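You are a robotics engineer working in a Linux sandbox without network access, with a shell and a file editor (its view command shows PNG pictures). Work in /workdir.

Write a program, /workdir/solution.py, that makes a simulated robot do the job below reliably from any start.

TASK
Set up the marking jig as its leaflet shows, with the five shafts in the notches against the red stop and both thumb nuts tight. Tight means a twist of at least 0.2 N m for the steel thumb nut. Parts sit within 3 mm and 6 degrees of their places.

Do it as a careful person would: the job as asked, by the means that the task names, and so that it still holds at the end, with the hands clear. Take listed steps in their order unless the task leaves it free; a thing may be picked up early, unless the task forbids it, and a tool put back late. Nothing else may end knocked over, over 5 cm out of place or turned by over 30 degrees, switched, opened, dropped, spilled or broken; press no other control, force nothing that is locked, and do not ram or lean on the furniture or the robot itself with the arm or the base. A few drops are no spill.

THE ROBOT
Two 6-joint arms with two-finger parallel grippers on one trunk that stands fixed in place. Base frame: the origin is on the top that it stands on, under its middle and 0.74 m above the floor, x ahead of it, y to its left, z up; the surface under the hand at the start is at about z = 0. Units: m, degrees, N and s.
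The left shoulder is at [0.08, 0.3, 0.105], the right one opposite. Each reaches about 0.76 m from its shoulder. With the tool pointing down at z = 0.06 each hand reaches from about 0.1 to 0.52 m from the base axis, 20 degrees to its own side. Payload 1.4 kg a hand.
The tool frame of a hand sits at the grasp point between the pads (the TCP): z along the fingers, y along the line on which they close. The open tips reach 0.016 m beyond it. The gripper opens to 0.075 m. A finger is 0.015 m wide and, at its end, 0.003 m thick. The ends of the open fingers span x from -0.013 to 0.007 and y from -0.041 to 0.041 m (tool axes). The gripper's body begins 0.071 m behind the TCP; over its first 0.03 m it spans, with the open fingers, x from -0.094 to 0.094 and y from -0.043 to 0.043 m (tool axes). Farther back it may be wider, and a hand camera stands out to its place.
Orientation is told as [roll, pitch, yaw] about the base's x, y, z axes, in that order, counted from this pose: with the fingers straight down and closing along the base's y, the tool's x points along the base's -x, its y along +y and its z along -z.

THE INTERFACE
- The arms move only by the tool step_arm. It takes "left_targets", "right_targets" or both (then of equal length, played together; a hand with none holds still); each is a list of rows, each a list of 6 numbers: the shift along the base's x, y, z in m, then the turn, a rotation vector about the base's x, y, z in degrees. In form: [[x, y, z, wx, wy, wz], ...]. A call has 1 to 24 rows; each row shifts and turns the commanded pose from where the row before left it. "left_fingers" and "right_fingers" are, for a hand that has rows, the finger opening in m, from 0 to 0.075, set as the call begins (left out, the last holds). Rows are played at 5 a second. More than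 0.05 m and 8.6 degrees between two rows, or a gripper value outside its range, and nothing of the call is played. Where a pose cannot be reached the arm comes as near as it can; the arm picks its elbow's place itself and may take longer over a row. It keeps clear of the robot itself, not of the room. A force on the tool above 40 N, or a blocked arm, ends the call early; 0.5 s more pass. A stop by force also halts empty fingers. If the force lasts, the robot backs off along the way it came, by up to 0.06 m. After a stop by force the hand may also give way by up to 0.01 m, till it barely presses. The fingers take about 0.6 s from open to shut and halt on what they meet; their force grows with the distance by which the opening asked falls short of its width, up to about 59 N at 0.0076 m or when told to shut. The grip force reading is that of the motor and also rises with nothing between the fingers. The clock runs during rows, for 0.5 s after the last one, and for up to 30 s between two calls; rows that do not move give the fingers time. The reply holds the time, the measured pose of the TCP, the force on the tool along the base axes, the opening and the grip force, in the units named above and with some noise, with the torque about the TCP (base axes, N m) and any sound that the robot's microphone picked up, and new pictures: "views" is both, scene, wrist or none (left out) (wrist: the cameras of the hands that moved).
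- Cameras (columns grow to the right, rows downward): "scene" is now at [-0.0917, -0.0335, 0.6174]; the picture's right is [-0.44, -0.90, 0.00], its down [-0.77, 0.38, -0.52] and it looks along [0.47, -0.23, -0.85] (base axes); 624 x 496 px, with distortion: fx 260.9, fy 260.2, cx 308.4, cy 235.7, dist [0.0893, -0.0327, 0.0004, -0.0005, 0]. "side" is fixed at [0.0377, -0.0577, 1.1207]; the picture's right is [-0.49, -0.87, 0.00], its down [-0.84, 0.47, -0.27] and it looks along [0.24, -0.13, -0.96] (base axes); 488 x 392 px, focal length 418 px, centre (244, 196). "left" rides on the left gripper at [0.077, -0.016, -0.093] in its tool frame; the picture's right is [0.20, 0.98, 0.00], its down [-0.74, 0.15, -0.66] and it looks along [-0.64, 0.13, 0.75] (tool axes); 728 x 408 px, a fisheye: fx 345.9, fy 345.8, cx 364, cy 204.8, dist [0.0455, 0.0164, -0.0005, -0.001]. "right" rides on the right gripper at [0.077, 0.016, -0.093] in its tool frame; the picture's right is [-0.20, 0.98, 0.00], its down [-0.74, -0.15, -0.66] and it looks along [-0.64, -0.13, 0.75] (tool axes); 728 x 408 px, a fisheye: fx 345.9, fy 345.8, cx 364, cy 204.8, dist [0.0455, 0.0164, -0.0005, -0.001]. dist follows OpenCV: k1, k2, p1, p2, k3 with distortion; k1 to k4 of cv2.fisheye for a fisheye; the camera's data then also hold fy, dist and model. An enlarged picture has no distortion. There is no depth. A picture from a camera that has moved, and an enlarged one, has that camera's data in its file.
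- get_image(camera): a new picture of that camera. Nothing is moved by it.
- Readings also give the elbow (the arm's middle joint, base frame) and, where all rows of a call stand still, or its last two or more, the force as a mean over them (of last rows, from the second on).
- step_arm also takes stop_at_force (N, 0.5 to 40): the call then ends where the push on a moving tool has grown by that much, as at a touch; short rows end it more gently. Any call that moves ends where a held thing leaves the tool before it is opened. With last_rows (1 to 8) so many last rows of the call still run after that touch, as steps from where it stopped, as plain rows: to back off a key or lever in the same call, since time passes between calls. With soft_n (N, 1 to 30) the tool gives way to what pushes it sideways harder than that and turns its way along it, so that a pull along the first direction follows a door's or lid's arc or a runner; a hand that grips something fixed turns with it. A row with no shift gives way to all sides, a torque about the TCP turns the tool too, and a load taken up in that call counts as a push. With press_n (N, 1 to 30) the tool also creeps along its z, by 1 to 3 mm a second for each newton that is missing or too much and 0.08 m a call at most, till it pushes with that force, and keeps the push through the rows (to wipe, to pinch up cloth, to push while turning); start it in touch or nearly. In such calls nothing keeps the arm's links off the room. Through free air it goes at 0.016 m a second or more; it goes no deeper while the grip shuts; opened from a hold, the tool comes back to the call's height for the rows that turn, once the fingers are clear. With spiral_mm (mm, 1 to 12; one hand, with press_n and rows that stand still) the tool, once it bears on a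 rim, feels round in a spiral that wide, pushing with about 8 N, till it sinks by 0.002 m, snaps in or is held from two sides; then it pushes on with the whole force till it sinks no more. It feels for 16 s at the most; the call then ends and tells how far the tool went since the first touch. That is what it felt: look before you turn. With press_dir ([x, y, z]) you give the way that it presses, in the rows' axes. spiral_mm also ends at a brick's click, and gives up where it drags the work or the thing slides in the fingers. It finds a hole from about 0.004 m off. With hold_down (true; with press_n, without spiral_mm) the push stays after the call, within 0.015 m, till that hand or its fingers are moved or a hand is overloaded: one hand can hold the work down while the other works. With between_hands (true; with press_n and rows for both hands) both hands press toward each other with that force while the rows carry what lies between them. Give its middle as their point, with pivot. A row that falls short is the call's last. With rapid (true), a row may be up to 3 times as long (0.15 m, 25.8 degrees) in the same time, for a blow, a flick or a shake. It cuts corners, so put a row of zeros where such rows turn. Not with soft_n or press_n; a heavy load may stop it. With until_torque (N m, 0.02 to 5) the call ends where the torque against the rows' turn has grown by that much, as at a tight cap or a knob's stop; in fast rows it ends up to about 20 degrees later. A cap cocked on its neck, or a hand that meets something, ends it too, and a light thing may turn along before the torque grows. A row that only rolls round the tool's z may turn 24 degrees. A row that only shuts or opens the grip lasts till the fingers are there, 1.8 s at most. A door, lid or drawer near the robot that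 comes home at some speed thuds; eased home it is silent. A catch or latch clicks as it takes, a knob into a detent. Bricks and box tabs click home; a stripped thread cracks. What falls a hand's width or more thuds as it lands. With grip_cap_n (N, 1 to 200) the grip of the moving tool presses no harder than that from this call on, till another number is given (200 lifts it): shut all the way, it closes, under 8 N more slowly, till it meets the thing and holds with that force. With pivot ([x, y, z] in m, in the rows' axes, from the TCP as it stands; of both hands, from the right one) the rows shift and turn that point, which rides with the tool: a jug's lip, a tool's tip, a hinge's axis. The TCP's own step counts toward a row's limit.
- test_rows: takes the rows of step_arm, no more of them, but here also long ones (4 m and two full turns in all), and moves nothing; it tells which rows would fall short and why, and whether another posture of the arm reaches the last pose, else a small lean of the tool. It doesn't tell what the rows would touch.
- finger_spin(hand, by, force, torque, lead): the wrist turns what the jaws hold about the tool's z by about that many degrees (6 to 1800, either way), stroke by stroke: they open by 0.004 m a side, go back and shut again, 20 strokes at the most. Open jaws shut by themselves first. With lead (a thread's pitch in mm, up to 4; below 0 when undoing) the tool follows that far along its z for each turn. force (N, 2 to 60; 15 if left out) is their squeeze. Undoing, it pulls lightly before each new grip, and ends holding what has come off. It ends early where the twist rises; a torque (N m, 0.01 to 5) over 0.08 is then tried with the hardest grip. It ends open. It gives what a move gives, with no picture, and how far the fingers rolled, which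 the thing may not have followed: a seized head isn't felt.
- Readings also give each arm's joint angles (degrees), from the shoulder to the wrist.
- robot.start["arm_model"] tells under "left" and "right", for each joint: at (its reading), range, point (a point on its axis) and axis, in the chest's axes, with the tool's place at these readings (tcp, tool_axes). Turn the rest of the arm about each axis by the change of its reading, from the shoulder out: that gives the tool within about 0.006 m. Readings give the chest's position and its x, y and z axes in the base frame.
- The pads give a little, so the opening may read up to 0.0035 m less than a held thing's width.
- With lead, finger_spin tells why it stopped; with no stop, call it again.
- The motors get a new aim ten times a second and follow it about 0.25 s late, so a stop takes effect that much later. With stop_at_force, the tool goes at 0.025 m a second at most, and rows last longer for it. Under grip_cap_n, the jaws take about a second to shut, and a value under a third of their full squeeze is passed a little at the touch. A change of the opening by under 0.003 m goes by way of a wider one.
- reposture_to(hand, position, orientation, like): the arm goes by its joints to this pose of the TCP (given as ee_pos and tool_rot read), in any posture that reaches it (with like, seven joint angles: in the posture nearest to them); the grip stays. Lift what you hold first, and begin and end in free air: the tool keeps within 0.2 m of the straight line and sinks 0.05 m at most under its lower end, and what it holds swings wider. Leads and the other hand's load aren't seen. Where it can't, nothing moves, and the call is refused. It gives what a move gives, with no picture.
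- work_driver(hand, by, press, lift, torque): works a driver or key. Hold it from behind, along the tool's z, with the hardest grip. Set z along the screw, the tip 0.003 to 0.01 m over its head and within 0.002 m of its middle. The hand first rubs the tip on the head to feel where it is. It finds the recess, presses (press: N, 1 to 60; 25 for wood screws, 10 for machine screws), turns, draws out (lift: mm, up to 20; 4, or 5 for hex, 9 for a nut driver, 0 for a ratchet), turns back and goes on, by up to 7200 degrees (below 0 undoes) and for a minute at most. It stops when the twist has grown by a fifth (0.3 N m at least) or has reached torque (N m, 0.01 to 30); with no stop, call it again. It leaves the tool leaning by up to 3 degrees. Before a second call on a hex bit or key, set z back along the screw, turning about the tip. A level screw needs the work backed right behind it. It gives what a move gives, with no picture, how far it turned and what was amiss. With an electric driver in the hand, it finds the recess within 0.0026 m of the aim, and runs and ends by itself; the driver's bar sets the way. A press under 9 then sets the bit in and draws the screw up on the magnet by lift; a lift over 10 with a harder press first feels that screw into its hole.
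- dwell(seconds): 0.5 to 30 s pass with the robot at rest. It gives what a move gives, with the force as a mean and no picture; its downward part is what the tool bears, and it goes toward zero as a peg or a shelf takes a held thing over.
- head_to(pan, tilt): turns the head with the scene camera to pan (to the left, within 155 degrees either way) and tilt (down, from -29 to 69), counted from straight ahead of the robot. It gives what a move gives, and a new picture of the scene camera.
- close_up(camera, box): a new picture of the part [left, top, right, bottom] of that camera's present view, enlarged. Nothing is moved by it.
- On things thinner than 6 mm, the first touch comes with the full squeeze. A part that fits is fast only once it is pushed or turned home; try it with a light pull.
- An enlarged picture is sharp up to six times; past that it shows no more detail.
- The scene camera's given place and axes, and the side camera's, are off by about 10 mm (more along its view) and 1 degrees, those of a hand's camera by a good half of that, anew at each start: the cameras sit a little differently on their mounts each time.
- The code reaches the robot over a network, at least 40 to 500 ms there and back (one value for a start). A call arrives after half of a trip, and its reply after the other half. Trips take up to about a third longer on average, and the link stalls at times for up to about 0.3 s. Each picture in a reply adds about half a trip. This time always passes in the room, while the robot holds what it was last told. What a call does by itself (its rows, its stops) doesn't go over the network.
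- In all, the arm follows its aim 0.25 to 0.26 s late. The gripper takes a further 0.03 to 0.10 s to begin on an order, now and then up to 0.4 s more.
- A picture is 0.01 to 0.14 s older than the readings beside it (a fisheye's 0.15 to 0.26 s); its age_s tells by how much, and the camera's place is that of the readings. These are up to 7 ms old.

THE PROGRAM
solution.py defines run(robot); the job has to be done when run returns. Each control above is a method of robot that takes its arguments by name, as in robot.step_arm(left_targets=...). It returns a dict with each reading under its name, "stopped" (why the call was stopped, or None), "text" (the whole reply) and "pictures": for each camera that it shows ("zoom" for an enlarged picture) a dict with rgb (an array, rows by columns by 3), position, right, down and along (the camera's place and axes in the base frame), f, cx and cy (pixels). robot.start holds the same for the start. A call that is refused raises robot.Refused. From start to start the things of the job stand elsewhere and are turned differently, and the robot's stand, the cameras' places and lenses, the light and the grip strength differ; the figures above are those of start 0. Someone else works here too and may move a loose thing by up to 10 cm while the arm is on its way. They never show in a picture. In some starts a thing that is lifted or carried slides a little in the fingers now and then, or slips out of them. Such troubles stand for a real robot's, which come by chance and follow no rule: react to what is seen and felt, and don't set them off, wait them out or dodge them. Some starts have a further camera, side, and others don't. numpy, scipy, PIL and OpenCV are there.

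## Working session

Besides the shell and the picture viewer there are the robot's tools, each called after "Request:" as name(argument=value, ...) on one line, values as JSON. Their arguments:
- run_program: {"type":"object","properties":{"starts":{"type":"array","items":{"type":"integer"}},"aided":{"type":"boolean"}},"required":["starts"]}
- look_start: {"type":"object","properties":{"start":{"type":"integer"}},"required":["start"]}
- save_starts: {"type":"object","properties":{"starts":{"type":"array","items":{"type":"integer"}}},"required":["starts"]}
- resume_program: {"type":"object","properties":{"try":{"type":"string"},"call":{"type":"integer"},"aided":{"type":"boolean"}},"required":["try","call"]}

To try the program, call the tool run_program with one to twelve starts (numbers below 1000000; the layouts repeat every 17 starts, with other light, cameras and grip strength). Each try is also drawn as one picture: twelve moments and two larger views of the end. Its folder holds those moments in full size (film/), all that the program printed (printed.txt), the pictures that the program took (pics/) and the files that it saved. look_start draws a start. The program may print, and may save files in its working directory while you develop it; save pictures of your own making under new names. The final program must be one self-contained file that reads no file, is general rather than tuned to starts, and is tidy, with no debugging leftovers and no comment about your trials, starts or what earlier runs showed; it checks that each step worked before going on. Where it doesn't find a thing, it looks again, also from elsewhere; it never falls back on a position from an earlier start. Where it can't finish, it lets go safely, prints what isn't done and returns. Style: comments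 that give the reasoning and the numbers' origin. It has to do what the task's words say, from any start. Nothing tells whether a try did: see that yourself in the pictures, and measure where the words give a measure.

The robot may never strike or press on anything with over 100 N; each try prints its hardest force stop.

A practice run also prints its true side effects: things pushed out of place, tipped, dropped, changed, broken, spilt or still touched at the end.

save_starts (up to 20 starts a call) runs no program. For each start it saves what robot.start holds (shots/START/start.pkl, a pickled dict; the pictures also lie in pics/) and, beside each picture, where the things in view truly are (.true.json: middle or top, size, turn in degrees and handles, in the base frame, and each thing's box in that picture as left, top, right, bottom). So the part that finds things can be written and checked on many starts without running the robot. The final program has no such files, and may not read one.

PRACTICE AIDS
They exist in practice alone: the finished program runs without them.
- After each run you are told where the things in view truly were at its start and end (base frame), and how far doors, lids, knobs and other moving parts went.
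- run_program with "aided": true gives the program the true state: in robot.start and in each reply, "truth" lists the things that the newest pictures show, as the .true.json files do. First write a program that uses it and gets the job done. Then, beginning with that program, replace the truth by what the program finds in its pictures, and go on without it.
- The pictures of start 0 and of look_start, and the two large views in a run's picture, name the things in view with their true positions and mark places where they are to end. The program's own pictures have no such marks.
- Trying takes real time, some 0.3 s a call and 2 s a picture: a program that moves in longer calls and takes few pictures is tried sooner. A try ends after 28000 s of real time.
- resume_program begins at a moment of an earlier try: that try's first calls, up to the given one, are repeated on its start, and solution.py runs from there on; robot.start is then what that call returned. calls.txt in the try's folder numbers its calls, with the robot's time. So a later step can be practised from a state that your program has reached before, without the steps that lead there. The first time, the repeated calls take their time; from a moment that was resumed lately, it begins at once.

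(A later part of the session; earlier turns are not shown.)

```bash
cd /workdir; cat src/i_plan.py src/j_move.py
```

```text
# ---------------------------------------------------------------------------
# Planning: which hand takes a part, how, and whether it has to be put down on
# the way, to turn it over or to pass it to the other hand.
# ---------------------------------------------------------------------------

class Grip(NamedTuple):
    width: float     # mm
    spots: list      # the point of the part (x, z) that is held, the point of the pad (x, z) on it, the cost

    @property
    def opening(self):
        return (self.width + 2 * GAP) * MM


DEEP, TIP = (-1, 8), (1, 12)
GRIPS = {
    "dowel": Grip(8, [((0, 10), DEEP, 0), ((0, 12), TIP, 0.4), ((0, 10), (1, 13.5), 1),
                      ((0, 10), (-2, 14), 1.2)]),
    "sleeve": Grip(18, [((0, 7), DEEP, 0), ((0, 5), (-1, 9.5), 0.1), ((0, 7), TIP, 0.5)]),
    "nut": Grip(26, [((0, 4), (0, 9), 0), ((0, 3), (0, 11.5), 0.3), ((0, 2), (3, 11.5), 0.5),
                     ((0, 2), (-2, 12), 0.5)]),
    "shaft": Grip(12, [((0, along), pad, (along / 30) ** 2 + cost) for along in (0, 12, 24, 36)
                       for pad, cost in (((1, 11.5), 0), ((1, 13), 0.3), ((-2, 13.5), 0.7))]),
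    # A long part that is held off its middle tries to turn in the pads.
    "stop": Grip(15, [((along, 3), DEEP, (along / 25) ** 2) for along in (0, -15, 15, -30, 30)]),
    "rail": Grip(16, [((along, height), DEEP, (along / 25) ** 2 + 0.1 * (height + 0.5))
                      for along in (0, -16, 16, -32, 32) for height in (-0.5, 2.5)]),
    "bar": Grip(20, [((along, height), (1, 11.5), (along / 25) ** 2 + 0.3 * height)
                     for along in (0, -15, 15, -30, 30) for height in (0, 2)]),
}
GAP = 5    # mm between a pad and the part, as the fingers come and go


@functools.cache
def holds(kind):
    """The tool's poses in a part's frame, their costs, and the turns that leave the part as it is."""
    poses, costs = [], []
    for angle, ((x, z), (u, w), cost) in itertools.product(np.arange(-180, 180, 7.5), GRIPS[kind].spots):
        poses.append(pose((x * MM, 0, z * MM)) @ turned(1, angle * DEG) @ DOWN @ pose((-u * MM, 0, -w * MM)))
        costs.append(cost)
    turns = turned(2, np.arange(0, 360, 15 if kind in RODS else 180) * DEG)
    if kind not in ("nut", "rail", "bar"):
        turns = np.concatenate([turns, turns @ turned(0, np.pi)])
    return np.array(poses), np.array(costs), turns


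@functools.cache
def hand_points(opening):
    return np.vstack([fingers_shape(opening).skin(5 * MM), SHAPES["palm"].skin(16 * MM),
                      SHAPES["camera"].skin(16 * MM), SHAPES["wrist"].skin(45 * MM)])


def levelled(kind, T):
    """A rod is the same after any turn about its axis: this turns its y level."""
    return T @ turned(2, np.arctan2(T[2, 1], T[2, 0])) if kind in RODS else T


class Leg(NamedTuple):
    cost: float
    hand: Hand
    part: Body
    grip: np.ndarray      # the tool's pose in the part's frame
    goal: np.ndarray      # the part's pose when it is let go
    topple: np.ndarray    # how it then moves by itself on the bench; None if the goal is its seat


def sweeps(costs):
    """From the costs at each heading (the last axis but one), the worst on clockwise strokes of 0 to 12 headings."""
    return np.maximum.accumulate([np.roll(costs, steps, -2) for steps in range(13)])


class Planner:
    LEG = 2.0    # what one more leg costs, where a lean of 40 degrees costs 1

    def __init__(self, bench, part):
        self.bench, self.part, self.kind, self.hands = bench, part, part.kind, bench.rig.hands
        self.terrain = bench.terrain(part)

    def rate(self, hand, tools, rise):
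        """The cost of each pose of the tool; it must be reached from rise above."""
        costs, width = np.full(len(tools), np.inf), GRIPS[self.kind].width
        # The fingers come straight down, so they must close nearly level.
        some = np.flatnonzero((tools[:, 2, 2] < -np.cos(54 * DEG)) & (np.abs(tools[:, 2, 1]) < np.sin(18 * DEG)))
        q = hand.posture(tools[some])
        leeway = np.minimum(hand.leeway(tools[some]), hand.leeway(shifted(tools[some], rise * Z))).min(1)
        costs[some] = ((np.arccos(-tools[some, 2, 2].clip(-1, 1)) / (40 * DEG)) ** 2 + 8 * tools[some, 2, 1] ** 2
                       + 0.6 * np.maximum(1 - leeway / (8 * DEG), 0) ** 2 + 0.05 * q[:, 5] ** 2)
        costs[some[leeway < 0]] = np.inf
        # What went wrong once may have been chance. The oftener it did, the more another way is sought.
        costs += 0.25 * sum((np.linalg.norm(tools[:, :3, 3] - T[:3, 3], axis=1) < 25 * MM)
                            & ((tools[:, :3, :3] * T[:3, :3]).sum((1, 2)) > 1 + 2 * np.cos(25 * DEG))
                            for which, T in self.bench.failures if which is hand) ** 2
        corners = np.vstack([fingers_shape(width).hull, SHAPES["palm"].hull, SHAPES["camera"].hull])
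        some = np.flatnonzero(costs < np.inf)
        costs[some[self.terrain.room(apply(tools[some], corners), 2).min(1) < -0.5 * MM]] = np.inf
        some = np.flatnonzero(costs < np.inf)
        points = apply(tools[some], hand_points(width + 2 * GAP))
        # As a last resort the tips may graze what lies under them, since the arm is soft.
        for margin, height, cost in ((12, 0.9, 0.2), (6, 0.9, 0.8), (2, 0.9, 3), (2, -0.5, np.inf)):
            tight = self.terrain.room(points, margin).min(1) < height * MM
            some, points = some[tight], points[tight]
            costs[some] += cost
        return costs

    def fits(self, hand, tool, rise):
        """Whether a pose of the tool that has changed a little since it was planned will still do."""
        points = apply(tool, hand_points(GRIPS[self.kind].width + GAP))
        leeway = hand.leeway(np.array([tool, shifted(tool, rise * Z)])).min()
        return leeway > -3 * DEG and self.terrain.room(points, -1).min() > -MM

    def table(self, T, rise):
        """The tool's poses on a part at T, by heading and hold, and their costs for each hand."""
        poses, _, turns = holds(self.kind)
        tools = levelled(self.kind, T) @ turns[:, None] @ poses
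        return tools, np.array([self.rate(hand, tools.reshape(-1, 4, 4), rise).reshape(tools.shape[:2])
                                for hand in self.hands])

    def options(self, T, rise, turning=False):
        """For each hand and hold, the least cost of holding the part at T, and the tool's pose for that."""
        tools, costs = self.table(T, rise)
        if turning:
            costs = sweeps(costs)[2]
        return costs.min(1), tools[costs.argmin(1), np.arange(tools.shape[1])]

    def stroke(self, T):
        """The hand, its grip and the angle for turning a nut at T."""
        tools, costs = self.table(T, 0)
        # The shorter a stroke, the more of them it takes.
        costs = sweeps(costs + holds(self.kind)[1])[1:] + 6 / np.arange(1, 13)[:, None, None, None]
        best = np.unravel_index(costs.argmin(), costs.shape)
        if costs[best] == np.inf:
            raise Trouble("no hand can turn the nut")
        return self.hands[best[1]], inverse(T) @ tools[best[2:]], (best[0] + 1) * 15 * DEG

    def spots(self):
        """Free places on the bench: two for both hands and two for each."""
        terrain = self.bench.terrain()
        spots = np.array([(x, y, 0) for x in np.arange(0.1, 0.5, 0.01) for y in np.arange(-0.5, 0.5, 0.01)])
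        radii = np.array([np.linalg.norm(spots - hand.arm.base, axis=1) for hand in self.hands])
        awkward = np.maximum(np.abs(radii - 0.33) - 0.1, 0)
        # The fingers want 7 cm of bare bench around them, a leaning wrist 20 cm to what is tall.
        bare, open_ = (terrain.away(height)[tuple(terrain.cells(spots))] * MM for height in (0, 150))
        room, chosen = np.minimum(bare, 0.07) + 0.3 * np.minimum(open_, 0.2), []
        for merit in (room - awkward.max(0), room - awkward[0], room - awkward[1]) * 2:
            for spot in chosen:
                merit = np.where(np.linalg.norm(spots - spot, axis=1) < 0.06, -1, merit)
            chosen.append(spots[merit.argmax()])
        return chosen

    def stations(self):
        """Poses in which the part may be let go on the bench, each with that in which it ends."""
        shape, found = self.part.shape, []
        for spot, (tilt, ends) in itertools.product(self.spots(), RESTS.get(self.kind, [(0, 0)])):
            round_ = self.kind in RODS and tilt % 180 == 0
            for heading in [0] if round_ else range(0, 360 if self.kind == "nut" else 180, 30):
                pair = [turned(2, heading * DEG) @ turned(1, angle * DEG) for angle in (tilt, ends)]
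                pair = [shifted(T, spot - apply(T, shape.hull)[:, 2].min() * Z) for T in pair]
                if self.terrain.room(apply(pair[0], shape.skin(6 * MM)), 12).min() > -MM:
                    found.append(pair)
        return found

    def picks(self):
        return self.options(self.part.T, 25 * MM)

    def arrival(self, seat):
        return self.options(self.bench.plate.T @ seat.T, (seat.travel + 8) * MM, seat.kind == "nut")

    def leg(self, drops, onward, topples):
        """The best first leg to one of drops, from where it costs onward to the end."""
        totals = self.picks[0] + holds(self.kind)[1] + np.array([costs for costs, _ in drops]) + onward[:, None, None]
        drop, side, hold = np.unravel_index(totals.argmin(), totals.shape)
        grip = inverse(self.part.T) @ self.picks[1][side, hold]
        goal = drops[drop][1][side, hold] @ inverse(grip)
        return Leg(totals.min(), self.hands[side], self.part, grip, goal, topples[drop])

    def direct(self, seat):
        return self.leg([self.arrival(seat)], np.zeros(1), [None])

    def roundabout(self, seat=None):
        """The first leg of the cheapest way over up to three stations; with no seat, of the way to any."""
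        if self.picks[0].min() == np.inf or not self.stations:
            return Leg(np.inf, None, self.part, None, None, None)
        drops = [self.options(T, 15 * MM) for T, _ in self.stations]
        onward = np.zeros(len(drops))
        if seat:
            again = np.array([drop[0] if np.allclose(T, ends) else self.options(ends, 25 * MM)[0]
                              for drop, (T, ends) in zip(drops, self.stations)]) + holds(self.kind)[1] + self.LEG
            between = np.array([(again + costs).min((1, 2)) for costs, _ in drops]).T
            onward = (again + self.arrival(seat)[0]).min((1, 2))
            for _ in range(2):
                onward = np.minimum(onward, (between + onward).min(1))
        return self.leg(drops, onward, [ends @ inverse(T) for T, ends in self.stations])

    def aside(self, hand):
        """The leg that puts down what hand holds, however it has come to lie in the fingers."""
        grip, legs = inverse(self.part.local), []
        for T, ends in self.stations:
            goals = T @ holds(self.kind)[2]
            costs = self.rate(hand, goals @ grip, 15 * MM)
            legs.append(Leg(costs.min(), hand, self.part, grip, goals[costs.argmin()], ends @ inverse(T)))
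        # Failing all else, it goes down as it hangs.
        spot = min(self.spots(), key=lambda spot: abs(np.linalg.norm(spot - hand.arm.base) - 0.33))
        tool = shifted(turned(2, np.arctan2(*(spot - hand.arm.base)[1::-1])) @ DOWN, spot)
        depth = max(-apply(tool @ self.part.local, self.part.shape.hull)[:, 2].min(), 18 * MM)
        legs.append(Leg(1e3, hand, self.part, grip, shifted(tool, depth * Z) @ self.part.local, np.eye(4)))
        return min(legs, key=lambda leg: leg.cost)


# The tilts at which a rod may be let go, and at which it then ends. A sleeve rights itself from 30 degrees. A nut's
# centre of mass lies 2.5 mm toward its head: it rights itself from 32, and from under 118 falls onto hub and rim.
RESTS = {"dowel": [(0, 0), (90, 90)], "sleeve": [(0, 0), (18, 0), (90, 90)], "shaft": [(90, 90)],
         "nut": [(0, 0), (18, 0), (104, 58), (180, 180)]}


# ---------------------------------------------------------------------------
# Getting about. One arm works at a time; the other is folded up out of the
# head's view.
# ---------------------------------------------------------------------------

FOLDED = np.array([0, -54, 102, 22, 0, 0]) * DEG
DRAWN_IN = np.array([0, -20, 110, 60, 0, 0]) * DEG    # the hand near its shoulder, a quarter of a metre up


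def swivelled(posture, q):
    return np.r_[q[0], posture[1:5], q[5]]


def raised(hand, T, rise):
    """The posture with the tool rise over T. Higher up, the wrist's range makes it lean outward."""
    wrist = (apply(T, WRIST) - hand.arm.base) * [1, 1, 0]
    out, nearest = unit(wrist), min(np.linalg.norm(wrist), 0.2)
    for lean in np.arange(0, 80, 2) * DEG:
        leaning = twisted(T, np.r_[rise * Z - 0.03 * lean * out, lean * np.cross(out, Z)])
        # The wrist must keep off the swivel's axis, or the arm would swing round.
        leaning = shifted(leaning, max(nearest - (apply(leaning, WRIST) - hand.arm.base) @ out, 0) * out)
        if hand.leeway(leaning)[:4].min() > -2 * DEG:
            break
    return hand.aim(leaning).clip(LOWEST - 3 * DEG, HIGHEST + [0, 0, 0, 3 * DEG, 0, DEG])


def plumb(hand, T, low, high):
    """The postures on the way from low over T to high over it."""
    return [raised(hand, T, rise) for rise in np.linspace(low, high, int(abs(high - low) / 0.025) + 2)]


class Pilot:
    def __init__(self, bench):
        self.bench, self.rig = bench, bench.rig

    @staticmethod
    def outline(hand):
        """Points all over the hand and what it holds, in the tool's frame."""
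        points = hand_points(10 * int(hand.width / MM / 10 + 1))
        return np.vstack([points, apply(hand.held.local, hand.held.shape.skin(6 * MM))]) if hand.held else points

    def safest(self, hand, ways):
        """The first of ways that is clear, else the clearest. Each is a way up, across and down.

        Till the hand has seen the bench it keeps farther off.
        """
        doubt = hand.motion(hand.T[:3, 3])[:3]
        margins = (3, 12 if np.trace(doubt @ self.rig.belief.P @ doubt.T) < (12 * MM) ** 2 else 25)
        terrain, rated = self.bench.terrain(), []
        for up, across, down in ways:
            postures = np.vstack([np.linspace(a, b, int(np.abs(b - a).max() / (2 * DEG)) + 2)
                                  for a, b in itertools.pairwise(up[-1:] + across + down[:1])])
            links = hand.stand @ np.array(hand.arm.links(postures + hand.errors[:6]))
            points = np.hstack([apply(links[-1], self.outline(hand)), apply(links[2], SHAPES["elbow"].hull)])
            risks = [(terrain.room(points, margin).min(1) < margin * MM).sum() for margin in margins]
            rated.append((risks, up[1:] + across + down))
            if not any(risks):
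                break
        return hand.rows(min(rated, key=lambda way: way[0])[1])

    def climb(self, hand, T, height):
        """How far the tool must rise from T for its lowest point to be at height."""
        return max(height - apply(T, self.outline(hand))[:, 2].min(), 0)

    def travel(self, hand, T, rise, opening=None):
        """Up, across at the lowest height that is clear, and down to rise over T."""
        def ways():
            for height in np.arange(0.04, 0.2, 0.02):
                up = plumb(hand, hand.T, 0, self.climb(hand, hand.T, height))
                down = plumb(hand, T, max(self.climb(hand, T, height), rise), rise)
                yield up, [], down
            for posture in (DRAWN_IN, FOLDED):
                yield up, [swivelled(posture, q) for q in (up[-1], down[0])], down

        self.fold(*[other for other in self.rig.hands if other is not hand])
        if self.folded(hand):
            self.rig.play({hand: hand.rows([DRAWN_IN])}, opening)
        self.rig.play({hand: self.safest(hand, ways()) + [STILL]}, opening)
        hand.strain[:] = 0
        if np.linalg.norm(hand.T[:3, 3] - hand.tool(raised(hand, T, rise))[:3, 3]) > 35 * MM:
            raise Trouble(f"the {hand.name} hand did not get there")

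    @staticmethod
    def folded(hand):
        return np.abs(hand.q - FOLDED).max() < 12 * DEG

    def fold(self, *hands):
        def ways(hand):
            for posture, height in itertools.product((DRAWN_IN, FOLDED), np.arange(0.06, 0.2, 0.02)):
                up = plumb(hand, hand.T, 0, self.climb(hand, hand.T, height))
                yield up, [swivelled(posture, up[-1])], [posture, FOLDED]

        rows = {hand: self.safest(hand, ways(hand)) for hand in hands if not self.folded(hand)}
        if rows:
            self.rig.play(rows)
        for hand in rows:
            hand.strain[:] = 0
            if not self.folded(hand):    # it has stuck where it keeps clear of itself, so it goes by its joints
                hand.reposture(DRAWN_IN)
                self.rig.play({hand: hand.rows([FOLDED])})
```

```bash
cd /workdir; sed -n 1,260p src/k_job.py
```

```text
# ---------------------------------------------------------------------------
# The job.
# ---------------------------------------------------------------------------

def ends(kind, T):
    """The corners of a part at T; of a rod, which may turn about its axis, the two ends of that."""
    return apply(T, SHAPES[kind].hull * ([0, 0, 1] if kind in RODS else 1))


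def nearest(part, T):
    """Of all poses in which part would be the same as at T, the one nearest to its own."""
    return max(T @ holds(part.kind)[2], key=lambda same: np.sum(same[:3, :3] * part.T[:3, :3]))


def misfit(part, T):
    """How far the part's ends are from where they are at T."""
    return np.linalg.norm(ends(part.kind, part.T) - ends(part.kind, nearest(part, T)), axis=1).max()


DOWNWARD = [0, 0, -1]


class Job:
    ATTEMPTS = 14    # for one seat; passing a part on or turning it over takes up to four

    def __init__(self, robot):
        self.rig = Rig(robot)
        self.belief, self.bench = self.rig.belief, Bench(self.rig)
        self.pilot = Pilot(self.bench)
        self.tight = set()        # the seats of the nuts that have borne the twist
        self.rehearsed = set()    # the hands that have seen the jig from near
        self.attempted = []       # the hands and tool poses of the present attempt
        self.surveyed = False     # whether that attempt began with a look over the whole bench

    # -- looking --

    def survey(self, pan=0, kinds=KINDS):
        self.pilot.fold(*self.rig.hands)
        view = self.rig.head.overview(pan)
        self.bench.survey(view, kinds)
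        if pan == 0:
            self.bench.chart(view)

    def seek(self, kind):
        """Looks for a missing thing with the head, ahead and aside, then from above with the hands' cameras."""
        known = len(self.bench.all(kind))
        for pan in (0, -35, 35):
            self.survey(pan, ("plate", kind))
            if len(self.bench.all(kind)) > known:
                return
        for hand, swivel, reach in itertools.product(self.rig.hands, range(-70, 71, 35), (0.2, 0.36)):
            tool = pose(hand.arm.base) @ turned(2, swivel * DEG) @ pose((reach, 0, 0.12)) @ DOWN
            if self.bench.terrain().room(apply(tool, hand_points(40)), 25).min() > 25 * MM:
                self.pilot.travel(hand, tool, 0, WIDE)
                picture = hand.picture()
                self.bench.orient(View(picture, hand, hand.mount), None)
                self.bench.discover(Overview([picture], hand, hand.mount @ inverse(camera_pose(picture))), kind)
                if len(self.bench.all(kind)) > known:
                    return
        raise Trouble(f"no {kind} is in sight")

    def look(self, hand, target=None, identify=False):
        """A picture by the hand's camera. It tells where the hand is, and how the held part lies in it."""
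        view, part = hand.view(), hand.held
        if part:
            self.feel(hand, part)
            if identify and part.kind == "nut":
                self.bench.identify(view, part)
            self.belief.loosen(part, spread((0.3, 0.05, 0.5), (0.2, 1, 0.2)))
            # It slips in the plane of the pads, and mostly downward.
            slip = spread((1.2, 0.3, 1.2), (0.5, 5, 0.5), hand.T[:3, :3]) + spread((0, 0, 4), 0)
            seen = self.bench.sight(view, part, 0.45, slip)
            if seen.support < 0.45 and seen.count > 60 and self.bench.sight(view, part, 0.45, 9 * slip).support < 0.45:
                raise Trouble(f"the {part.kind} is not seen in the fingers")
        if not self.bench.orient(view, target):
            raise Trouble("the things under the hand are not as they were")
        return view

    def shows(self, view, thing, drift, jump):
        """Whether view shows the thing, give or take its usual drift or a rare jump."""
        self.belief.rehang(thing, thing.parent, drift)
        return self.bench.sight(view, thing, 0.45, jump).support >= 0.45

    def look_at_jig(self, hand):
        plate = self.bench.plate
        view = self.look(hand, plate)
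        if not self.shows(view, plate, spread(0.3, 0.1), spread((6, 6, 0.5), (0.2, 0.2, 3))):
            raise Trouble("the plate is not where it was")
        return view

    def look_at(self, hand, part, identify=False):
        view = self.look(hand, part)
        if identify and part.kind == "nut":
            self.bench.identify(view, part)
        if not self.shows(view, part, spread((1.2, 1.2, 0.3), (0.4, 0.4, 1)), spread((8, 8, 1.5), (4, 4, 10))):
            self.bench.disbelieve(part)
            raise Trouble(f"the {part.kind} is not where it was")

    @staticmethod
    def feel(hand, part):
        """The pads give by up to 3.5 mm."""
        if not -4.5 < hand.width / MM - GRIPS[part.kind].width < 2.5:
            raise Trouble(f"the fingers are {hand.width / MM:.0f} mm apart on the {part.kind}")

    # -- taking and setting down --

    def approach(self, hand, part, grip):
        """Brings the open hand to 25 mm over its grip. False if the looks on the way call for another grip."""
        planned = part.T @ grip
        self.pilot.travel(hand, planned, 0.08, GRIPS[part.kind].opening)
        self.look_at(hand, part, identify=True)
        if np.linalg.norm(twist_to(planned, part.T @ grip)[3:]) > 15 * DEG or self.bench.stale and not self.surveyed:
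            return False
        hand.play(hand.rows([raised(hand, part.T @ grip, 25 * MM)]) + [STILL])
        self.look_at(hand, part)
        return Planner(self.bench, part).fits(hand, part.T @ grip, 20 * MM)

    def grasp(self, hand, part, tool):
        hand.settle(tool, 1.5 * MM)
        hand.grip(0)
        try:
            self.feel(hand, part)
        except Trouble:
            self.withdraw(hand, hand.width + 2 * GAP * MM)
            raise

    @staticmethod
    def withdraw(hand, opening):
        hand.grip(opening)
        hand.forget(1, 1.5 * hand.SLACK)
        hand.play(hand.rows(plumb(hand, hand.T, 0, 35 * MM)[1:], 0.6) + [STILL])

    def fast(self, hand):
        """Whether a light pull leaves the held part where it is; else the hand ends some 10 mm higher.

        The arm pulls with about 0.4 N for each mm that it is sent on, and the long parts weigh 4 N.
        At the end of a joint's range the hand does not rise either, but then it does not pull.
        """
        start, pull = hand.T[2, 3], (20 if hand.held.kind in RODS else 30) * MM
        force = self.lower(hand, -pull)[hand.name + "_ft_force"][2]
        if hand.T[2, 3] - start > 3.5 * MM or force > -4:
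            return False
        self.lower(hand, pull - 4 * MM)
        return True

    def lift(self, hand):
        """Lifts the held part by 25 mm, unless it is fast where it is."""
        part, goal = hand.held, hand.tool(raised(hand, hand.T, 25 * MM))
        if self.fast(hand):
            self.let_go(hand)
            for seat in SEATS:
                if seat.kind == part.kind == "nut" and misfit(part, self.bench.plate.T @ seat.T) < 12 * MM:
                    self.put_on_stud(part, seat)
            raise Trouble(f"the {part.kind} does not come away")
        hand.settle(goal, 4 * MM)

    def pick(self, hand, part, grip):
        hand.settle(shifted(part.T @ grip, 25 * MM * Z), 3 * MM)
        self.grasp(hand, part, part.T @ grip)
        self.belief.rehang(part, hand, spread((0.3, 1.2, 0.3), (1.5, 1, 1), hand.T[:3, :3]))
        hand.held = part
        self.lift(hand)
        hand.forget(1, 1.5 * hand.SLACK)
        if part.kind == "dowel":    # over the board it is easily mistaken for the hole it has left
            self.feel(hand, part)
        else:
            self.look(hand, identify=True)

    def let_go(self, hand):
        part, hand.held = hand.held, None
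        self.belief.rehang(part, None, spread(0.7, 1))
        self.withdraw(hand, max(GRIPS[part.kind].opening, hand.width + GAP * MM))

    def set_down(self, leg):
        hand, part = leg.hand, leg.part
        self.pilot.travel(hand, leg.goal @ inverse(part.local), 0.05)
        self.look(hand)
        hand.settle(shifted(leg.goal, 8 * MM * Z) @ inverse(part.local), MM)
        self.lower(hand, 10 * MM)
        self.let_go(hand)
        part.T = leg.topple @ nearest(part, leg.goal)
        self.look_at(hand, part, identify=True)

    # -- fitting --

    def hover(self, hand, local):
        """Brings the held part to this pose in the plate's frame.

        Friction leaves it about 1 mm off, by chance, so it takes tries.
        """
        part = hand.held
        for tolerance in (None, 2, None, 0.8, 0.8, 1, 1, 1.3, 1.3, 1.6):
            goal = self.bench.plate.T @ local
            off = np.linalg.norm((ends(part.kind, part.T) - ends(part.kind, goal)) * [1, 1, 0.4], axis=1).max() / MM
            if tolerance is None:
                self.look_at_jig(hand)
            elif off > 8 and 1 <= tolerance < 2:
                raise Trouble(f"the {part.kind} is held up over the jig")
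            elif off > tolerance:
                hand.slide(goal @ inverse(part.local))

    @staticmethod
    def lower(hand, depth):
        return hand.slide(shifted(hand.T, -depth * Z), 0.25)

    @staticmethod
    def press(hand, force, **options):
        hand.play([STILL] * 4, press_n=force, press_dir=DOWNWARD, **options)

    def bring(self, hand, local, rise):
        """Carries the held part to rise over a pose in the plate's frame."""
        part, plate = hand.held, self.bench.plate
        self.pilot.travel(hand, plate.T @ local @ inverse(part.local), rise + 0.035)
        self.hover(hand, shifted(local, rise * Z))
        if not Planner(self.bench, part).fits(hand, plate.T @ local @ inverse(part.local), 0):
            raise Trouble(f"the {part.kind} does not fit as it lies in the fingers")

    def insert(self, hand, local, travel):
        """Sets the held part into its holes or onto its pins."""
        part, plate = hand.held, self.bench.plate

        def height():
            return (inverse(plate.T) @ part.T)[2, 3] - local[2, 3]

        def height_when_in():
            """A camera leaves doubt along its line of sight; what is in its holes is not off sideways."""
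            off, doubt = part.at - (plate.T @ local)[:3, 3], self.belief.between(part, plate)
            return height() - doubt[2, :2] @ np.linalg.solve(doubt[:2, :2] + (0.4 * MM) ** 2 * np.eye(2), off[:2])

        self.bring(hand, local, travel + 4 * MM)
        for _ in range(3):
            self.lower(hand, min(height() + 2 * MM, 13 * MM))
            for options in ({"force": 6}, {"force": 10, "spiral_mm": 4}):
                if height() > travel - 4 * MM:
                    self.press(hand, **options)
            if height() < travel - 4 * MM:
                if height() > 2 * MM:
                    self.lower(hand, height())
                for force in (5, 14):
                    self.press(hand, force)
                    hand.forget(1, 2 * hand.SLACK)    # the push bends the arm
                    self.look_at_jig(hand)
                    if height_when_in() < 2.5 * MM:
                        return
            hand.relax()
            hand.settle(shifted(hand.T, (travel + 8 * MM - height()) * Z), 3 * MM)
            self.hover(hand, shifted(local, (travel + 4 * MM) * Z))
        raise Trouble(f"the {part.kind} does not go home")

    def lay(self, hand, local):
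        """Lays the held shaft into its notches. It meets the stop just before, since friction in
        the notches would hold it against the soft arm."""
        toward = self.bench.plate.T[:3, 1]
        self.bring(hand, shifted(local, -6 * MM * Y), 6 * MM)
        hand.slide(shifted(hand.T, -3 * MM * Z), 0.15)
        # Sent 3 mm too far, the arm pushes with about 1 N; more would tilt the stop on its dowels.
        gap = ((self.bench.plate.T @ local)[:3, 3] - hand.held.at) @ toward
        hand.slide(shifted(hand.T, (gap + 3 * MM) * toward), 0.15)
```

```bash
cd /workdir; sed -n 261,510p src/k_job.py; cat src/z_run.py; cat devrun.py dev_solution.py
```

```text
        hand.slide(shifted(hand.T, -6 * MM * Z), 0.15)

    def sits(self, part, seat):
        """Takes the part as fitted if it is seen well within the task's 3 mm of its seat.

        A shaft has to reach the stop too, which has a millimetre of play on its dowels.
        """
        plate = self.bench.plate
        short = part.kind == "shaft" and apply(inverse(plate.T), part.at)[1] < seat.T[1, 3] - 1.5 * MM
        if part.kind != "nut" and misfit(part, plate.T @ seat.T) < 2.5 * MM and not short:
            self.belief.rehang(part, plate, spread(0.1, 0.1))
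            part.seat = seat
        return bool(part.seat)

    def confirm(self, hand, part, seat):
        """Looks at a part that was let go in its seat. There it can only be a little off, or too high."""
        plate = self.bench.plate
        part.parent, part.T = plate, nearest(part, plate.T @ seat.T)
        self.belief.enrol(part, spread(0.1, 0.1))
        drift = spread((0.5, 2 if part.kind == "shaft" else 0.5, 2), 0.7, plate.T[:3, :3])
        if not self.shows(self.look(hand, part), part, drift, spread(3, 4)):
            self.bench.remove(part)
            raise Trouble(f"the {part.kind} is not in its seat")
        self.sits(part, seat)

    # -- the thumb nuts --

    def swing(self, hand, seat, angle, **options):
        """Turns the tool about the seat's stud; below 0 is clockwise."""
        stud = self.bench.plate.T @ seat.T
        count = int(abs(angle) / (7.9 * DEG)) + 1
        tools = stud @ turned(2, np.linspace(0, angle, count + 1)[1:]) @ inverse(stud) @ hand.T
        return hand.play(hand.rows([hand.aim(T) for T in tools], 1.15) + [STILL], **options)

    def start_nut(self, hand, local, seat):
        """Sets the held nut on the tip of its stud and turns it a little, till the thread holds it."""
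        nut, rise = hand.held, (seat.travel + 4) * MM
        self.bring(hand, local, rise)
        for options in ({}, {}, {"spiral_mm": 3}, {}, {"spiral_mm": 4}):
            self.lower(hand, 7 * MM)
            self.press(hand, 3, **options)
            self.swing(hand, seat, -30 * DEG, press_n=3, press_dir=DOWNWARD)
            if self.fast(hand):
                self.let_go(hand)
                self.put_on_stud(nut, seat)
                return
            self.lower(hand, -8 * MM)
            self.swing(hand, seat, 30 * DEG)
            self.hover(hand, shifted(local, rise * Z))
        raise Trouble("the nut does not catch its thread")

    def put_on_stud(self, nut, seat):
        nut.seat, nut.parent, nut.local = seat, self.bench.plate, shifted(seat.T, seat.travel * MM * Z)
        self.belief.enrol(nut, spread((0.1, 0.1, 1), 0.1))

    def wring(self, hand, seat, angle):
        """Turns the nut on in small steps, and returns the twist that it is read to bear.

        Up to 0.15 N m of that is the joints' friction, so 0.5 leaves room over the task's 0.2.
        """
        twists = [0]
        while np.mean(twists[-2:]) < 0.5 and 6 * DEG * len(twists) <= angle:
            twists.append(self.swing(hand, seat, -6 * DEG)[hand.name + "_ft_torque"][2])
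        return np.mean(twists[-2:])

    def tighten(self, nut, seat):
        """Runs the nut down stroke by stroke. The strokes go round the stud, so the hand may lean."""
        hand, grip, angle = Planner(self.bench, nut).stroke(nut.T)

        def height():
            """Over its seat, by a new look."""
            if not self.shows(self.look_at_jig(hand), nut, spread((0.02, 0.02, 1), 0.02), spread((0.3, 0.3, 3), 0.3)):
                raise Trouble("the nut is not seen on its stud")
            return nut.local[2, 3] - seat.T[2, 3]

        self.attempted += [(hand, nut.T @ grip)]
        self.pilot.travel(hand, nut.T @ grip, 0.06, GRIPS["nut"].opening)
        height()
        hand.settle(shifted(nut.T @ grip, 25 * MM * Z), 3 * MM)
        left, snug = height(), nut.local[2, 3] - seat.T[2, 3] < 0.5 * MM
        for done in np.arange(0, 9 * 360 * DEG, angle):    # the thread is six turns long
            self.grasp(hand, nut, nut.T @ grip)
            start, twist = hand.T, 0
            if snug:
                twist = self.wring(hand, seat, angle)
                snug = twist > 0.25
            else:
                snug = bool(self.swing(hand, seat, -angle, until_torque=0.3)["stopped"])
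            hand.grip(GRIPS["nut"].opening)
            if twist >= 0.5 and left < 2.5 * MM:
                self.tight.add(seat)
                break
            self.swing(hand, seat, np.linalg.norm(twist_to(hand.T, start)[3:]))
            left = height()
            if done > 3 * 360 * DEG and left > (seat.travel - 1) * MM:
                nut.seat = None    # it never caught, and is to be set on anew
                break
            if twist >= 0.5 and left >= 2.5 * MM:
                raise Trouble("the nut binds before it is down")
        self.withdraw(hand, GRIPS["nut"].opening)

    # -- the order of things --

    def plan(self, seat):
        """The next leg: of a part for this seat, or of one that is in the way."""
        bench, home = self.bench, self.bench.plate.T @ seat.T
        if not any(part.kind == seat.kind for part in bench.loose):
            self.seek(seat.kind)
        wanted = [part for part in bench.loose if part.kind == seat.kind]
        strays = [part for part in bench.loose if bench.on_plate(part)]
        there = [part for part in wanted if misfit(part, home) < 10 * MM]
        waiting = [part for part in strays if part in wanted and any(
            other.kind == part.kind and misfit(part, bench.plate.T @ other.T) < 10 * MM for other in SEATS)]
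        fallen = [part for part in strays if part not in waiting]
        neighbours = [other for other in bench.loose if any(
            other is not part and part.shape.distance(apply(inverse(part.T) @ other.T, other.shape.skin(4 * MM))).min()
            < 30 * MM for part in wanted)]
        for parts, goal in (([part for part in fallen if part not in wanted], None), (there, seat),
                            ([part for part in fallen if part in wanted], seat),
                            ([part for part in wanted if part not in waiting], seat),
                            ([other for part in wanted for other in bench.burdens(part)], None),
                            (neighbours, None)):
            planners = [Planner(bench, part) for part in parts if not bench.burdens(part)]
            legs = [planner.direct(goal) for planner in planners if goal]
            if all(leg.cost > 4 for leg in legs):
                legs += [planner.roundabout(goal) for planner in planners]
            if any(leg.cost < np.inf for leg in legs):
                return min(legs, key=lambda leg: leg.cost)
        if bench.embolden(wanted):
            return self.plan(seat)
        raise Trouble(f"no hand can get at a {seat.kind}")

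    def carry_out(self, leg, seat):
        hand, part = leg.hand, leg.part
        local = inverse(self.bench.plate.T) @ leg.goal
        if leg.topple is None and hand not in self.rehearsed:
            # Till a hand has been there, its joints' offsets leave it open whether it reaches the seat.
            self.rehearsed.add(hand)
            self.pilot.travel(hand, leg.goal @ leg.grip, 0.07, GRIPS[part.kind].opening)
            self.look_at_jig(hand)
            return
        self.attempted += [(hand, part.T @ leg.grip)]
        if not self.approach(hand, part, leg.grip) or part.kind == seat.kind and self.sits(part, seat):
            return
        self.pick(hand, part, leg.grip)
        self.attempted += [(hand, leg.goal @ leg.grip)]
        if leg.topple is not None:
            self.set_down(leg)
        elif part.kind == "nut":
            self.start_nut(hand, local, seat)
        else:
            if part.kind == "shaft":
                self.lay(hand, local)
            else:
                self.insert(hand, local, seat.travel * MM)
            self.let_go(hand)
            self.confirm(hand, part, seat)

    def unload(self, hand):
        """Puts down whatever the hand still holds, however that has come to lie in the fingers."""
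        part = hand.held
        with contextlib.suppress(Trouble):    # if the part has fallen out, the robot tells that by a stop
            hand.grip(0)
        if hand.width < 2 * MM:
            hand.held = None
            self.bench.remove(part)
            return
        self.lift(hand)
        leg = Planner(self.bench, part).aside(hand)
        self.pilot.travel(hand, leg.goal @ leg.grip, 0.04)
        if not self.bench.orient(hand.view(), None):
            raise Trouble("the free place is not as it was")
        hand.play([STILL] * 24, press_n=2, press_dir=DOWNWARD)
        self.let_go(hand)
        self.bench.remove(part)

    def free_hands(self):
        for hand in self.rig.hands:
            try:
                hand.relax()
                if hand.held:
                    self.unload(hand)
            except Trouble:
                if hand.held:
                    self.survey()
                    self.unload(hand)
        self.pilot.fold(*self.rig.hands)

    def recover(self):
        """Frees the hands and looks at everything anew."""
        self.free_hands()
        for hand in self.rig.hands:
            if hand.mount is hand.nominal and not hand.calibrate():
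                self.pilot.travel(hand, hand.tool(DRAWN_IN), 0)
                if not hand.calibrate():
                    raise Trouble(f"the {hand.name} camera does not see its fingers")
        self.survey()
        if not self.bench.all("plate"):
            self.seek("plate")
        self.bench.stale = False

    def occupant(self, seat):
        return next((part for part in self.bench.things if part.seat == seat), None)

    def undone(self, seats=SEATS):
        return [seat for seat in seats if not self.occupant(seat) or seat.kind == "nut" and seat not in self.tight]

    def fill(self, seats):
        """Works at the first seat that is not done, till all are or one has had all its attempts."""
        attempts = collections.Counter()
        while self.undone(seats) and attempts[seat := self.undone(seats)[0]] < self.ATTEMPTS:
            attempts[seat] += 1
            self.attempted, self.surveyed = [], self.bench.stale
            try:
                if self.bench.stale:
                    self.recover()
                if self.occupant(seat):
                    self.tighten(self.occupant(seat), seat)
                else:
                    self.carry_out(self.plan(seat), seat)
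            except Trouble as trouble:
                print(f"At the {seat.kind}: {trouble}.")
                self.bench.failures += self.attempted[-1:]
                self.bench.stale = True
        return not self.undone(seats)

    def work(self):
        if self.fill([seat for seat in SEATS if seat.kind not in ("bar", "nut")]):
            for shaft in self.bench.all("shaft"):    # one may have been nudged as the next was laid
                shaft.seat = None
            if self.fill(SEATS):
                self.tight.remove(SEATS[-2])    # the second nut may have eased the first
                self.fill(SEATS)

    def finish(self):
        """Leaves the hands empty and clear, and tells what is not done."""
        try:
            self.free_hands()
        except Trouble as trouble:
            print(f"While clearing the hands: {trouble}.")
        for kind, count in collections.Counter(seat.kind for seat in self.undone()).items():
            print(f"Not done: {count} x {kind}.")
        if not self.undone():
            print("The jig is set up and both nuts are tight.")


def run(robot):
    job = Job(robot)
    job.work()
    job.finish()
import sys,os,time,pickle,traceback
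sys.path.insert(0,'/workdir')
import lib
from lib import *
LOG=open('log.txt','w',buffering=1)
G={'n':0,'pic':0,'clock':0,'job':None,'view':None,'truth':None,'drawn':[]}
def log(*a): print(f"[{G['n']} {G['clock']:.0f}s]",*a,file=LOG)
def fmt(v,p=1): return '['+' '.join(f'{x:.{p}f}' for x in np.ravel(v))+']'
class Spy:
    def __init__(s,robot): s._r=robot; s.start=robot.start; s.Refused=robot.Refused
    def __getattr__(s,name):
        f=getattr(s._r,name)
        def g(**k):
            flush(); r=f(**k); G['n']+=1; G['clock']=r.get('clock',G['clock']) or G['clock']
            if r.get('truth'): G['truth']=r['truth']
            if name!='close_up':
                hs=[h for h in('left','right') if h+'_targets' in k or k.get('hand')==h]
                t=name+' '+' '.join(f"{a}={b}" for a,b in k.items() if not a.endswith('targets'))
                for h in hs:
                    if h+'_targets' in k:
                        R=np.array(k[h+'_targets']); t+=f" {h[0]}{len(R)}{fmt(R.sum(0)*[1e3,1e3,1e3,1,1,1])}"
                    t+=f" ->{fmt(np.array(r[h+'_ee_pos'])*1e3)}{fmt(r[h+'_tool_rot'])} F{fmt(r[h+'_ft_force'],0)} M{fmt(r[h+'_ft_torque'],2)} w{r[h+'_grip_width']*1e3:.1f}"
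                if r.get('stopped'): t+=' STOPPED '+str(r['stopped'])
                extra=[l for l in r.get('text','').split('\n') if l.strip() and not l.startswith(('left','right','clock','chest','head pan'))]
                log('  .',t,' | '.join(extra)[:400])
            return r
        return g
def wrap(cls,name,before=None,after=None):
    f=getattr(cls,name)
    def g(self,*a,**k):
        if before: before(self,*a,**k)
        r=f(self,*a,**k)
        if after: after(r,self,*a,**k)
        return r
    setattr(cls,name,g)
_sight=Bench.sight
def sight(self,view,body,*a,**k):
    T=body.T; L=inverse(view.carrier.T)@T; d=np.sqrt(np.diag(self.belief.between(body,view.carrier)))*U
    seen=_sight(self,view,body,*a,**k); G['view']=view; G['drawn'].append((body,Body(body.kind,seen.T),view.carrier.T@L@inverse(T)))
    G['drawn'][-1][1].T=view.carrier.T@L@inverse(T)@seen.T
    if type(view) is View or seen.support<.6: log(f"    see {body.kind}{'*' if isinstance(body.parent,Hand) else ''} s{seen.support:.2f} n{seen.count} z{seen.surprise:.1f} off{fmt(twist_to(T,seen.T)*U)} sd{fmt(d)}>{fmt(np.sqrt(np.diag(seen.doubt))*U)}")
    return seen
Bench.sight=sight
_view=Hand.view
def flush():
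    v=G['view']; job=G['job']
    if v is not None and type(v) is View and job:
        bodies={b:(b if b in job.bench.things else s) for b,s,_ in G['drawn']}
        im=draw(v,list(bodies.values()),job.bench.but(*bodies)); cv2.imwrite(f"k{G['n']:04d}.jpg",im,[1,88])
        hand=v.carrier; t=f"  look tool{fmt(hand.T[:3,3]*1e3)}"
        if hand.held: t+=f" held{fmt(hand.held.local[:3,3]*1e3)} z{fmt(hand.held.local[:3,2],2)}"
        log(t+truth_text(job,hand.held or G['drawn'][-1][0]))
    G['view']=None; G['drawn']=[]
def truth_text(job,part):
    if part is None or not job.bench.all('plate'): return ''
    job.plate=job.bench.plate
    rel=inverse(job.plate.T)@part.T; t=f" {part.kind}@plate{fmt(rel[:3,3]*1e3)} x{fmt(rel[:3,0],3)} z{fmt(rel[:3,2],3)}"
    tr=G['truth'] or []; P=[x for x in tr if x['name']=='jig plate']; C=[x for x in tr if KIND.get(x['name'])==part.kind]
    if P: G['plate']=P[0]
    if C and 'plate' in G:
        c=min(C,key=lambda x:np.linalg.norm(np.array(x['centre'])-part.at)); Tp=truth_body(G['plate']).T
        if Tp[:3,0]@job.plate.T[:3,0]<0: Tp=Tp@turned(2,np.pi)
        t+=f" TRUE{fmt(apply(inverse(Tp),np.array(c['centre']))*1e3)} tilt{c['tilt']}"
    return t
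def save(job,tag):
    r=job.rig.robot; job.rig.robot=None
    class P(pickle.Pickler):
        def persistent_id(s,o):
            if isinstance(o,Shape): return [k for k,v in SHAPES.items() if v is o][0]
    with open(f"state{G['n']}.pkl",'wb') as f: P(f).dump(job)
    job.rig.robot=r; log('SAVED',tag)
def load(path,robot):
    class Q(pickle.Unpickler):
        def persistent_load(s,k): return SHAPES[k]
    job=Q(open(path,'rb')).load(); job.rig.robot=robot; G['job']=job; G['n']=int(path.split('state')[-1][:-4]); return job
def tiltof(T): return round(np.degrees(np.arccos(np.clip(-T[2,2],-1,1))))
def on_leg(job,leg,*a):
    save(job,'leg'); log(f"LEG {leg.part.kind} {leg.hand.name} cost{leg.cost:.1f} last={leg.topple is None} from{fmt(leg.part.at*1e3,0)} tilt{tiltof(leg.part.T@leg.grip)} to{fmt(leg.goal[:3,3]*1e3,0)} tilt{tiltof(leg.goal@leg.grip)} grip{fmt(leg.grip[:3,3]*1e3,0)} cpu{time.process_time():.0f}")
wrap(Job,'carry_out',on_leg)
wrap(Job,'tighten',lambda job,*a:save(job,'tighten'))
wrap(Job,'recover',lambda job,*a:save(job,'recover'))
wrap(Job,'wring',None,lambda r,*a:log(f'WRING {r:.2f}'))
wrap(Job,'sits',None,lambda r,job,part,seat:log(f'SITS {r} {misfit(part,job.bench.plate.T@seat.T)*1e3:.1f}') if misfit(part,job.bench.plate.T@seat.T)<.01 else 0)
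for n in ('pick','insert','lay','set_down','let_go','survey','seek','unload','recover','tighten','start_nut','confirm'):
    if hasattr(Job,n): wrap(Job,n,(lambda n:lambda *a,**k:log(n.upper()))(n))
def on_chart(r,b,view):
    rgb=view.rgb; view.rgb=rgb.clip(0,255).astype('u1'); im=draw(view,b.things,b.but(*b.things)); view.rgb=rgb
    cv2.imwrite(f"s{G['n']:04d}.jpg",im,[1,85]); log('THINGS',' '.join(f"{t.kind}{fmt(t.at*1e3,0)}" for t in b.things))
wrap(Bench,'chart',None,on_chart)
wrap(Hand,'calibrate',None,lambda r,h:log('CAL',h.name,r,fmt(twist_to(h.nominal,h.mount)*U)))
def dbg(what,*a):
    if what=='orient': log(f"    orient share{a[0]} fit{a[1]:.2f} s{a[2].support:.2f} n{a[2].count} z{a[2].surprise:.1f} off{fmt(a[3]*U)} {','.join(t.kind[:2] for t in a[4])}")
    elif what=='identify': log('    identify',' '.join(f'{m:.2f}@{np.degrees(np.arccos(T[2,2].clip(-1,1))):.0f}' for m,T,_ in sorted(a[0],key=lambda x:-x[0])[:7]))
    elif what=='found':
        if G.get('lastkind')!=a[0]: G['k']=0
        G['lastkind']=a[0]; G['k']+=1
        if G['k']<=KINDS[a[0]].count+1: log(f"    cand {a[0]} {a[1]:.2f} s{a[2].support:.2f} {fmt(a[2].T[:3,3]*1e3,0)} z{fmt(a[2].T[:3,2],2)}")
lib.DEBUG=dbg
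_init=Trouble.__init__
def tinit(s,*a): log('TROUBLE',*a); Exception.__init__(s,*a)
Trouble.__init__=tinit

def main(robot,state=None):
    job=load(state,Spy(robot)) if state else Job(Spy(robot)); G['job']=job
    try:
        job.work(); job.finish(); flush()
        save(job,'end'); print('undone',[s.kind for s in job.undone()])
    except Exception:
        log(traceback.format_exc()); print(traceback.format_exc()[-600:])
import sys; sys.path.insert(0,'/workdir')
from devrun import *
Job.ATTEMPTS=8
def run(robot): main(robot)
```

```bash
cd /workdir; cat t30.py t41.py t32.py rp.py lib.py build.py; free -m
```

```text
"""planner dry run on saved first states: t30.py run..."""
from rp import *
import sys,time
def tilt(T): return round(np.degrees(np.arccos(np.clip(abs(T[2,2]),0,1))))
def dry(job):
    b=job.bench; plate=b.plate; out=[]
    for seat in SEATS:
        T=plate.T@seat.T; txt=seat.kind+':'
        for n in range(6):
            job.seek=lambda kind:(_ for _ in ()).throw(Trouble('missing'))
            try: leg=job.plan(seat)
            except Trouble as e:
                P=[Planner(b,x) for x in b.loose if x.kind==seat.kind]
                txt+=f' FAIL({e} pick {[round(p.picks[0].min(),1) for p in P]} seat {P and P[0].arrival(seat)[0].min()})'; leg=None; break
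            txt+=f" {leg.part.kind*(leg.part.kind!=seat.kind)}{leg.hand.name[0]}{leg.cost:.1f}({tilt(leg.part.T@leg.grip)},{tilt(leg.goal@leg.grip)})"
            if leg.topple is None: break
            G=leg.goal; a=round(np.degrees(np.arccos(np.clip(G[2,2],-1,1)))); txt+=f'>{a}'
            leg.part.T=leg.topple@G
        P=[leg.part] if leg and leg.topple is None else [x for x in b.loose if x.kind==seat.kind]
        if P:
          p=P[0]; p.parent=plate; p.T=T; p.seat=seat
          if seat.kind=='nut':
            try: h,g,a=Planner(b,p).stroke(T); txt+=f' S{h.name[0]}{tilt(T@g)}/{a/DEG:.0f}'
            except Trouble: txt+=' NOSTROKE'
        out.append(txt)
    return ' | '.join(out)
if __name__=='__main__':
    for r in sys.argv[1:]:
        t0=time.time(); print(r,dry(state(r,int(os.environ.get("N",21)))),round(time.time()-t0),flush=True)
from rp import *
job=state('018_start35',346); b=job.bench; leg=job.plan(SEATS[11]); h=leg.hand; T=leg.part.T@leg.grip
print(leg.cost,np.round(h.posture(T)/DEG),np.round(T[:3,3]*1e3),np.round(T[:3,2],2))
for r in (0,.025,.05,.08,.12): print(r,np.round(raised(h,T,r)/DEG))
from rp import *
import resource,time,cProfile,pstats
job=state('015_start0',21); b=job.bench; b.things=[]; b.belief.members=b.belief.members[:3]
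def go():
    v=overview(job,'015_start0',20); print(v.size)
    b.survey(v); b.chart(v)
cProfile.run('go()','/tmp/prof'); print(resource.getrusage(0).ru_maxrss//1024)
pstats.Stats('/tmp/prof').sort_stats('cumtime').print_stats(28)
print(' '.join(f"{t.kind}{np.round(t.at*1e3)}" for t in b.things))
"""offline helpers: recorded pictures by call number"""
import json,glob,re,pickle,os
from lib import *
def pics(run):
    d=f'/workdir/runs/{run}'; zs=sorted(glob.glob(d+'/pics/*_zoom.png'),key=lambda f:int(f.split('/')[-1].split('_')[0]))
    calls=[int(l.split()[0]) for l in open(d+'/calls.txt') if 'close_up' in l]
    return dict(zip(calls[-len(zs):],zs))
def loadpic(f):
    j=json.load(open(f[:-4]+'.json')); j['rgb']=cv2.imread(f)[:,:,::-1].copy(); return j
def load(path,robot=None):
    class Q(pickle.Unpickler):
        def persistent_load(s,k): return SHAPES[k]
    job=Q(open(path,'rb')).load(); job.rig.robot=robot; return job
def state(run,n):
    ns=[int(f.split('state')[-1][:-4]) for f in glob.glob(f'/workdir/runs/{run}/state*.pkl')]
    return load(f'/workdir/runs/{run}/state{max(k for k in ns if k<=n)}.pkl')
def width(run,n):
    w=None
    for l in open(f'/workdir/runs/{run}/log.txt'):
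        m=re.match(r'\[(\d+) .* w([\d.]+)',l)
        if m and int(m[1])<=n: w=float(m[2])*MM
    return w
def at(job,run,n,side):
    h=job.rig.hands[side]; p=loadpic(pics(run)[n]); h.width=width(run,n)
    h.arrive(camera_pose(p)@inverse(h.nominal)); return h,View(p,h,h.mount)
def overview(job,run,n):
    """the head overview whose last tile is call n"""
    P=pics(run); head=job.rig.head
    return Overview([loadpic(P[k]) for k in range(n-9,n+1)],head,inverse(head.read))
import glob
def source(upto='z'):
    return ''.join(open(f).read() for f in sorted(glob.glob('/workdir/src/*.py')) if f.split('/')[-1][0]<=upto)
_s=source()
try:
    if open('/workdir/all_src.py').read()!=_s: open('/workdir/all_src.py','w').write(_s)
except OSError: pass
exec(compile(_s,'/workdir/all_src.py','exec'))
np.set_printoptions(suppress=True,linewidth=200,precision=2)
U=np.array([1e3]*3+[180/np.pi]*3)
def read_pose(r,h): return pose(r[h+'_ee_pos'],Rotation.from_euler('xyz',r[h+'_tool_rot'],degrees=True).as_matrix())@DOWN
def draw(view,bodies,others=(),scale=1,im=None):
    im=view.rgb[:,:,::-1].copy(); im=(255*(im/255.)**0.75).astype('u1')
    im=cv2.resize(im,None,fx=scale,fy=scale,interpolation=cv2.INTER_CUBIC)
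    for b in bodies:
        _,px,n,_=view.samples(b.shape,b.T,[o for o in [*bodies,*others] if o is not b])
        if not len(px): continue
        o,w=view.match(px,n,2)
        for p,oo,ww in zip(px,o,w):
            q=(p+0.5)*scale-0.5
            cv2.circle(im,(int(round(q[0]*8)),int(round(q[1]*8))),6,(0,255,0) if abs(oo)<1.2 and ww>.4 else (0,0,255),-1,cv2.LINE_AA,3)
    return im
KIND={'jig plate':'plate','locating dowel':'dowel','brass sleeve':'sleeve','notched rail':'rail','red stop':'stop','clamp bar':'bar','steel shaft':'shaft','steel thumb nut':'nut','peg board':'board'}
def truth_body(t):
    k=KIND[t['name']]; c=np.array(t['centre'],float); R=turn(Z*t['yaw']*DEG)
    if k in('plate','board'): c[2]=0
    else: c[2]=np.mean(t['foot_top_z']) if not t['tilt'] else c[2]
    if k=='shaft': R=R@turn(X*-90*DEG)
    if k=='nut' and t['tilt']==180: R=turn(X*np.pi)
    return Body(k,pose(c,R))
import glob,re,sys
s=''.join(open(f).read() for f in sorted(glob.glob('/workdir/src/*.py')))
s=''.join(l for l in s.splitlines(True) if 'DEBUG' not in l)
head=open('/workdir/head.txt').read()
open(sys.argv[1] if len(sys.argv)>1 else '/workdir/solution.py','w').write(head+s)
compile(head+s,'solution','exec')
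print(len((head+s).splitlines()),'lines; long:',[i+1 for i,l in enumerate((head+s).splitlines()) if len(l)>120])
               total        used        free      shared  buff/cache   available
Mem:            3984         364        3616          13         235        3620
Swap:              0           0           0
```

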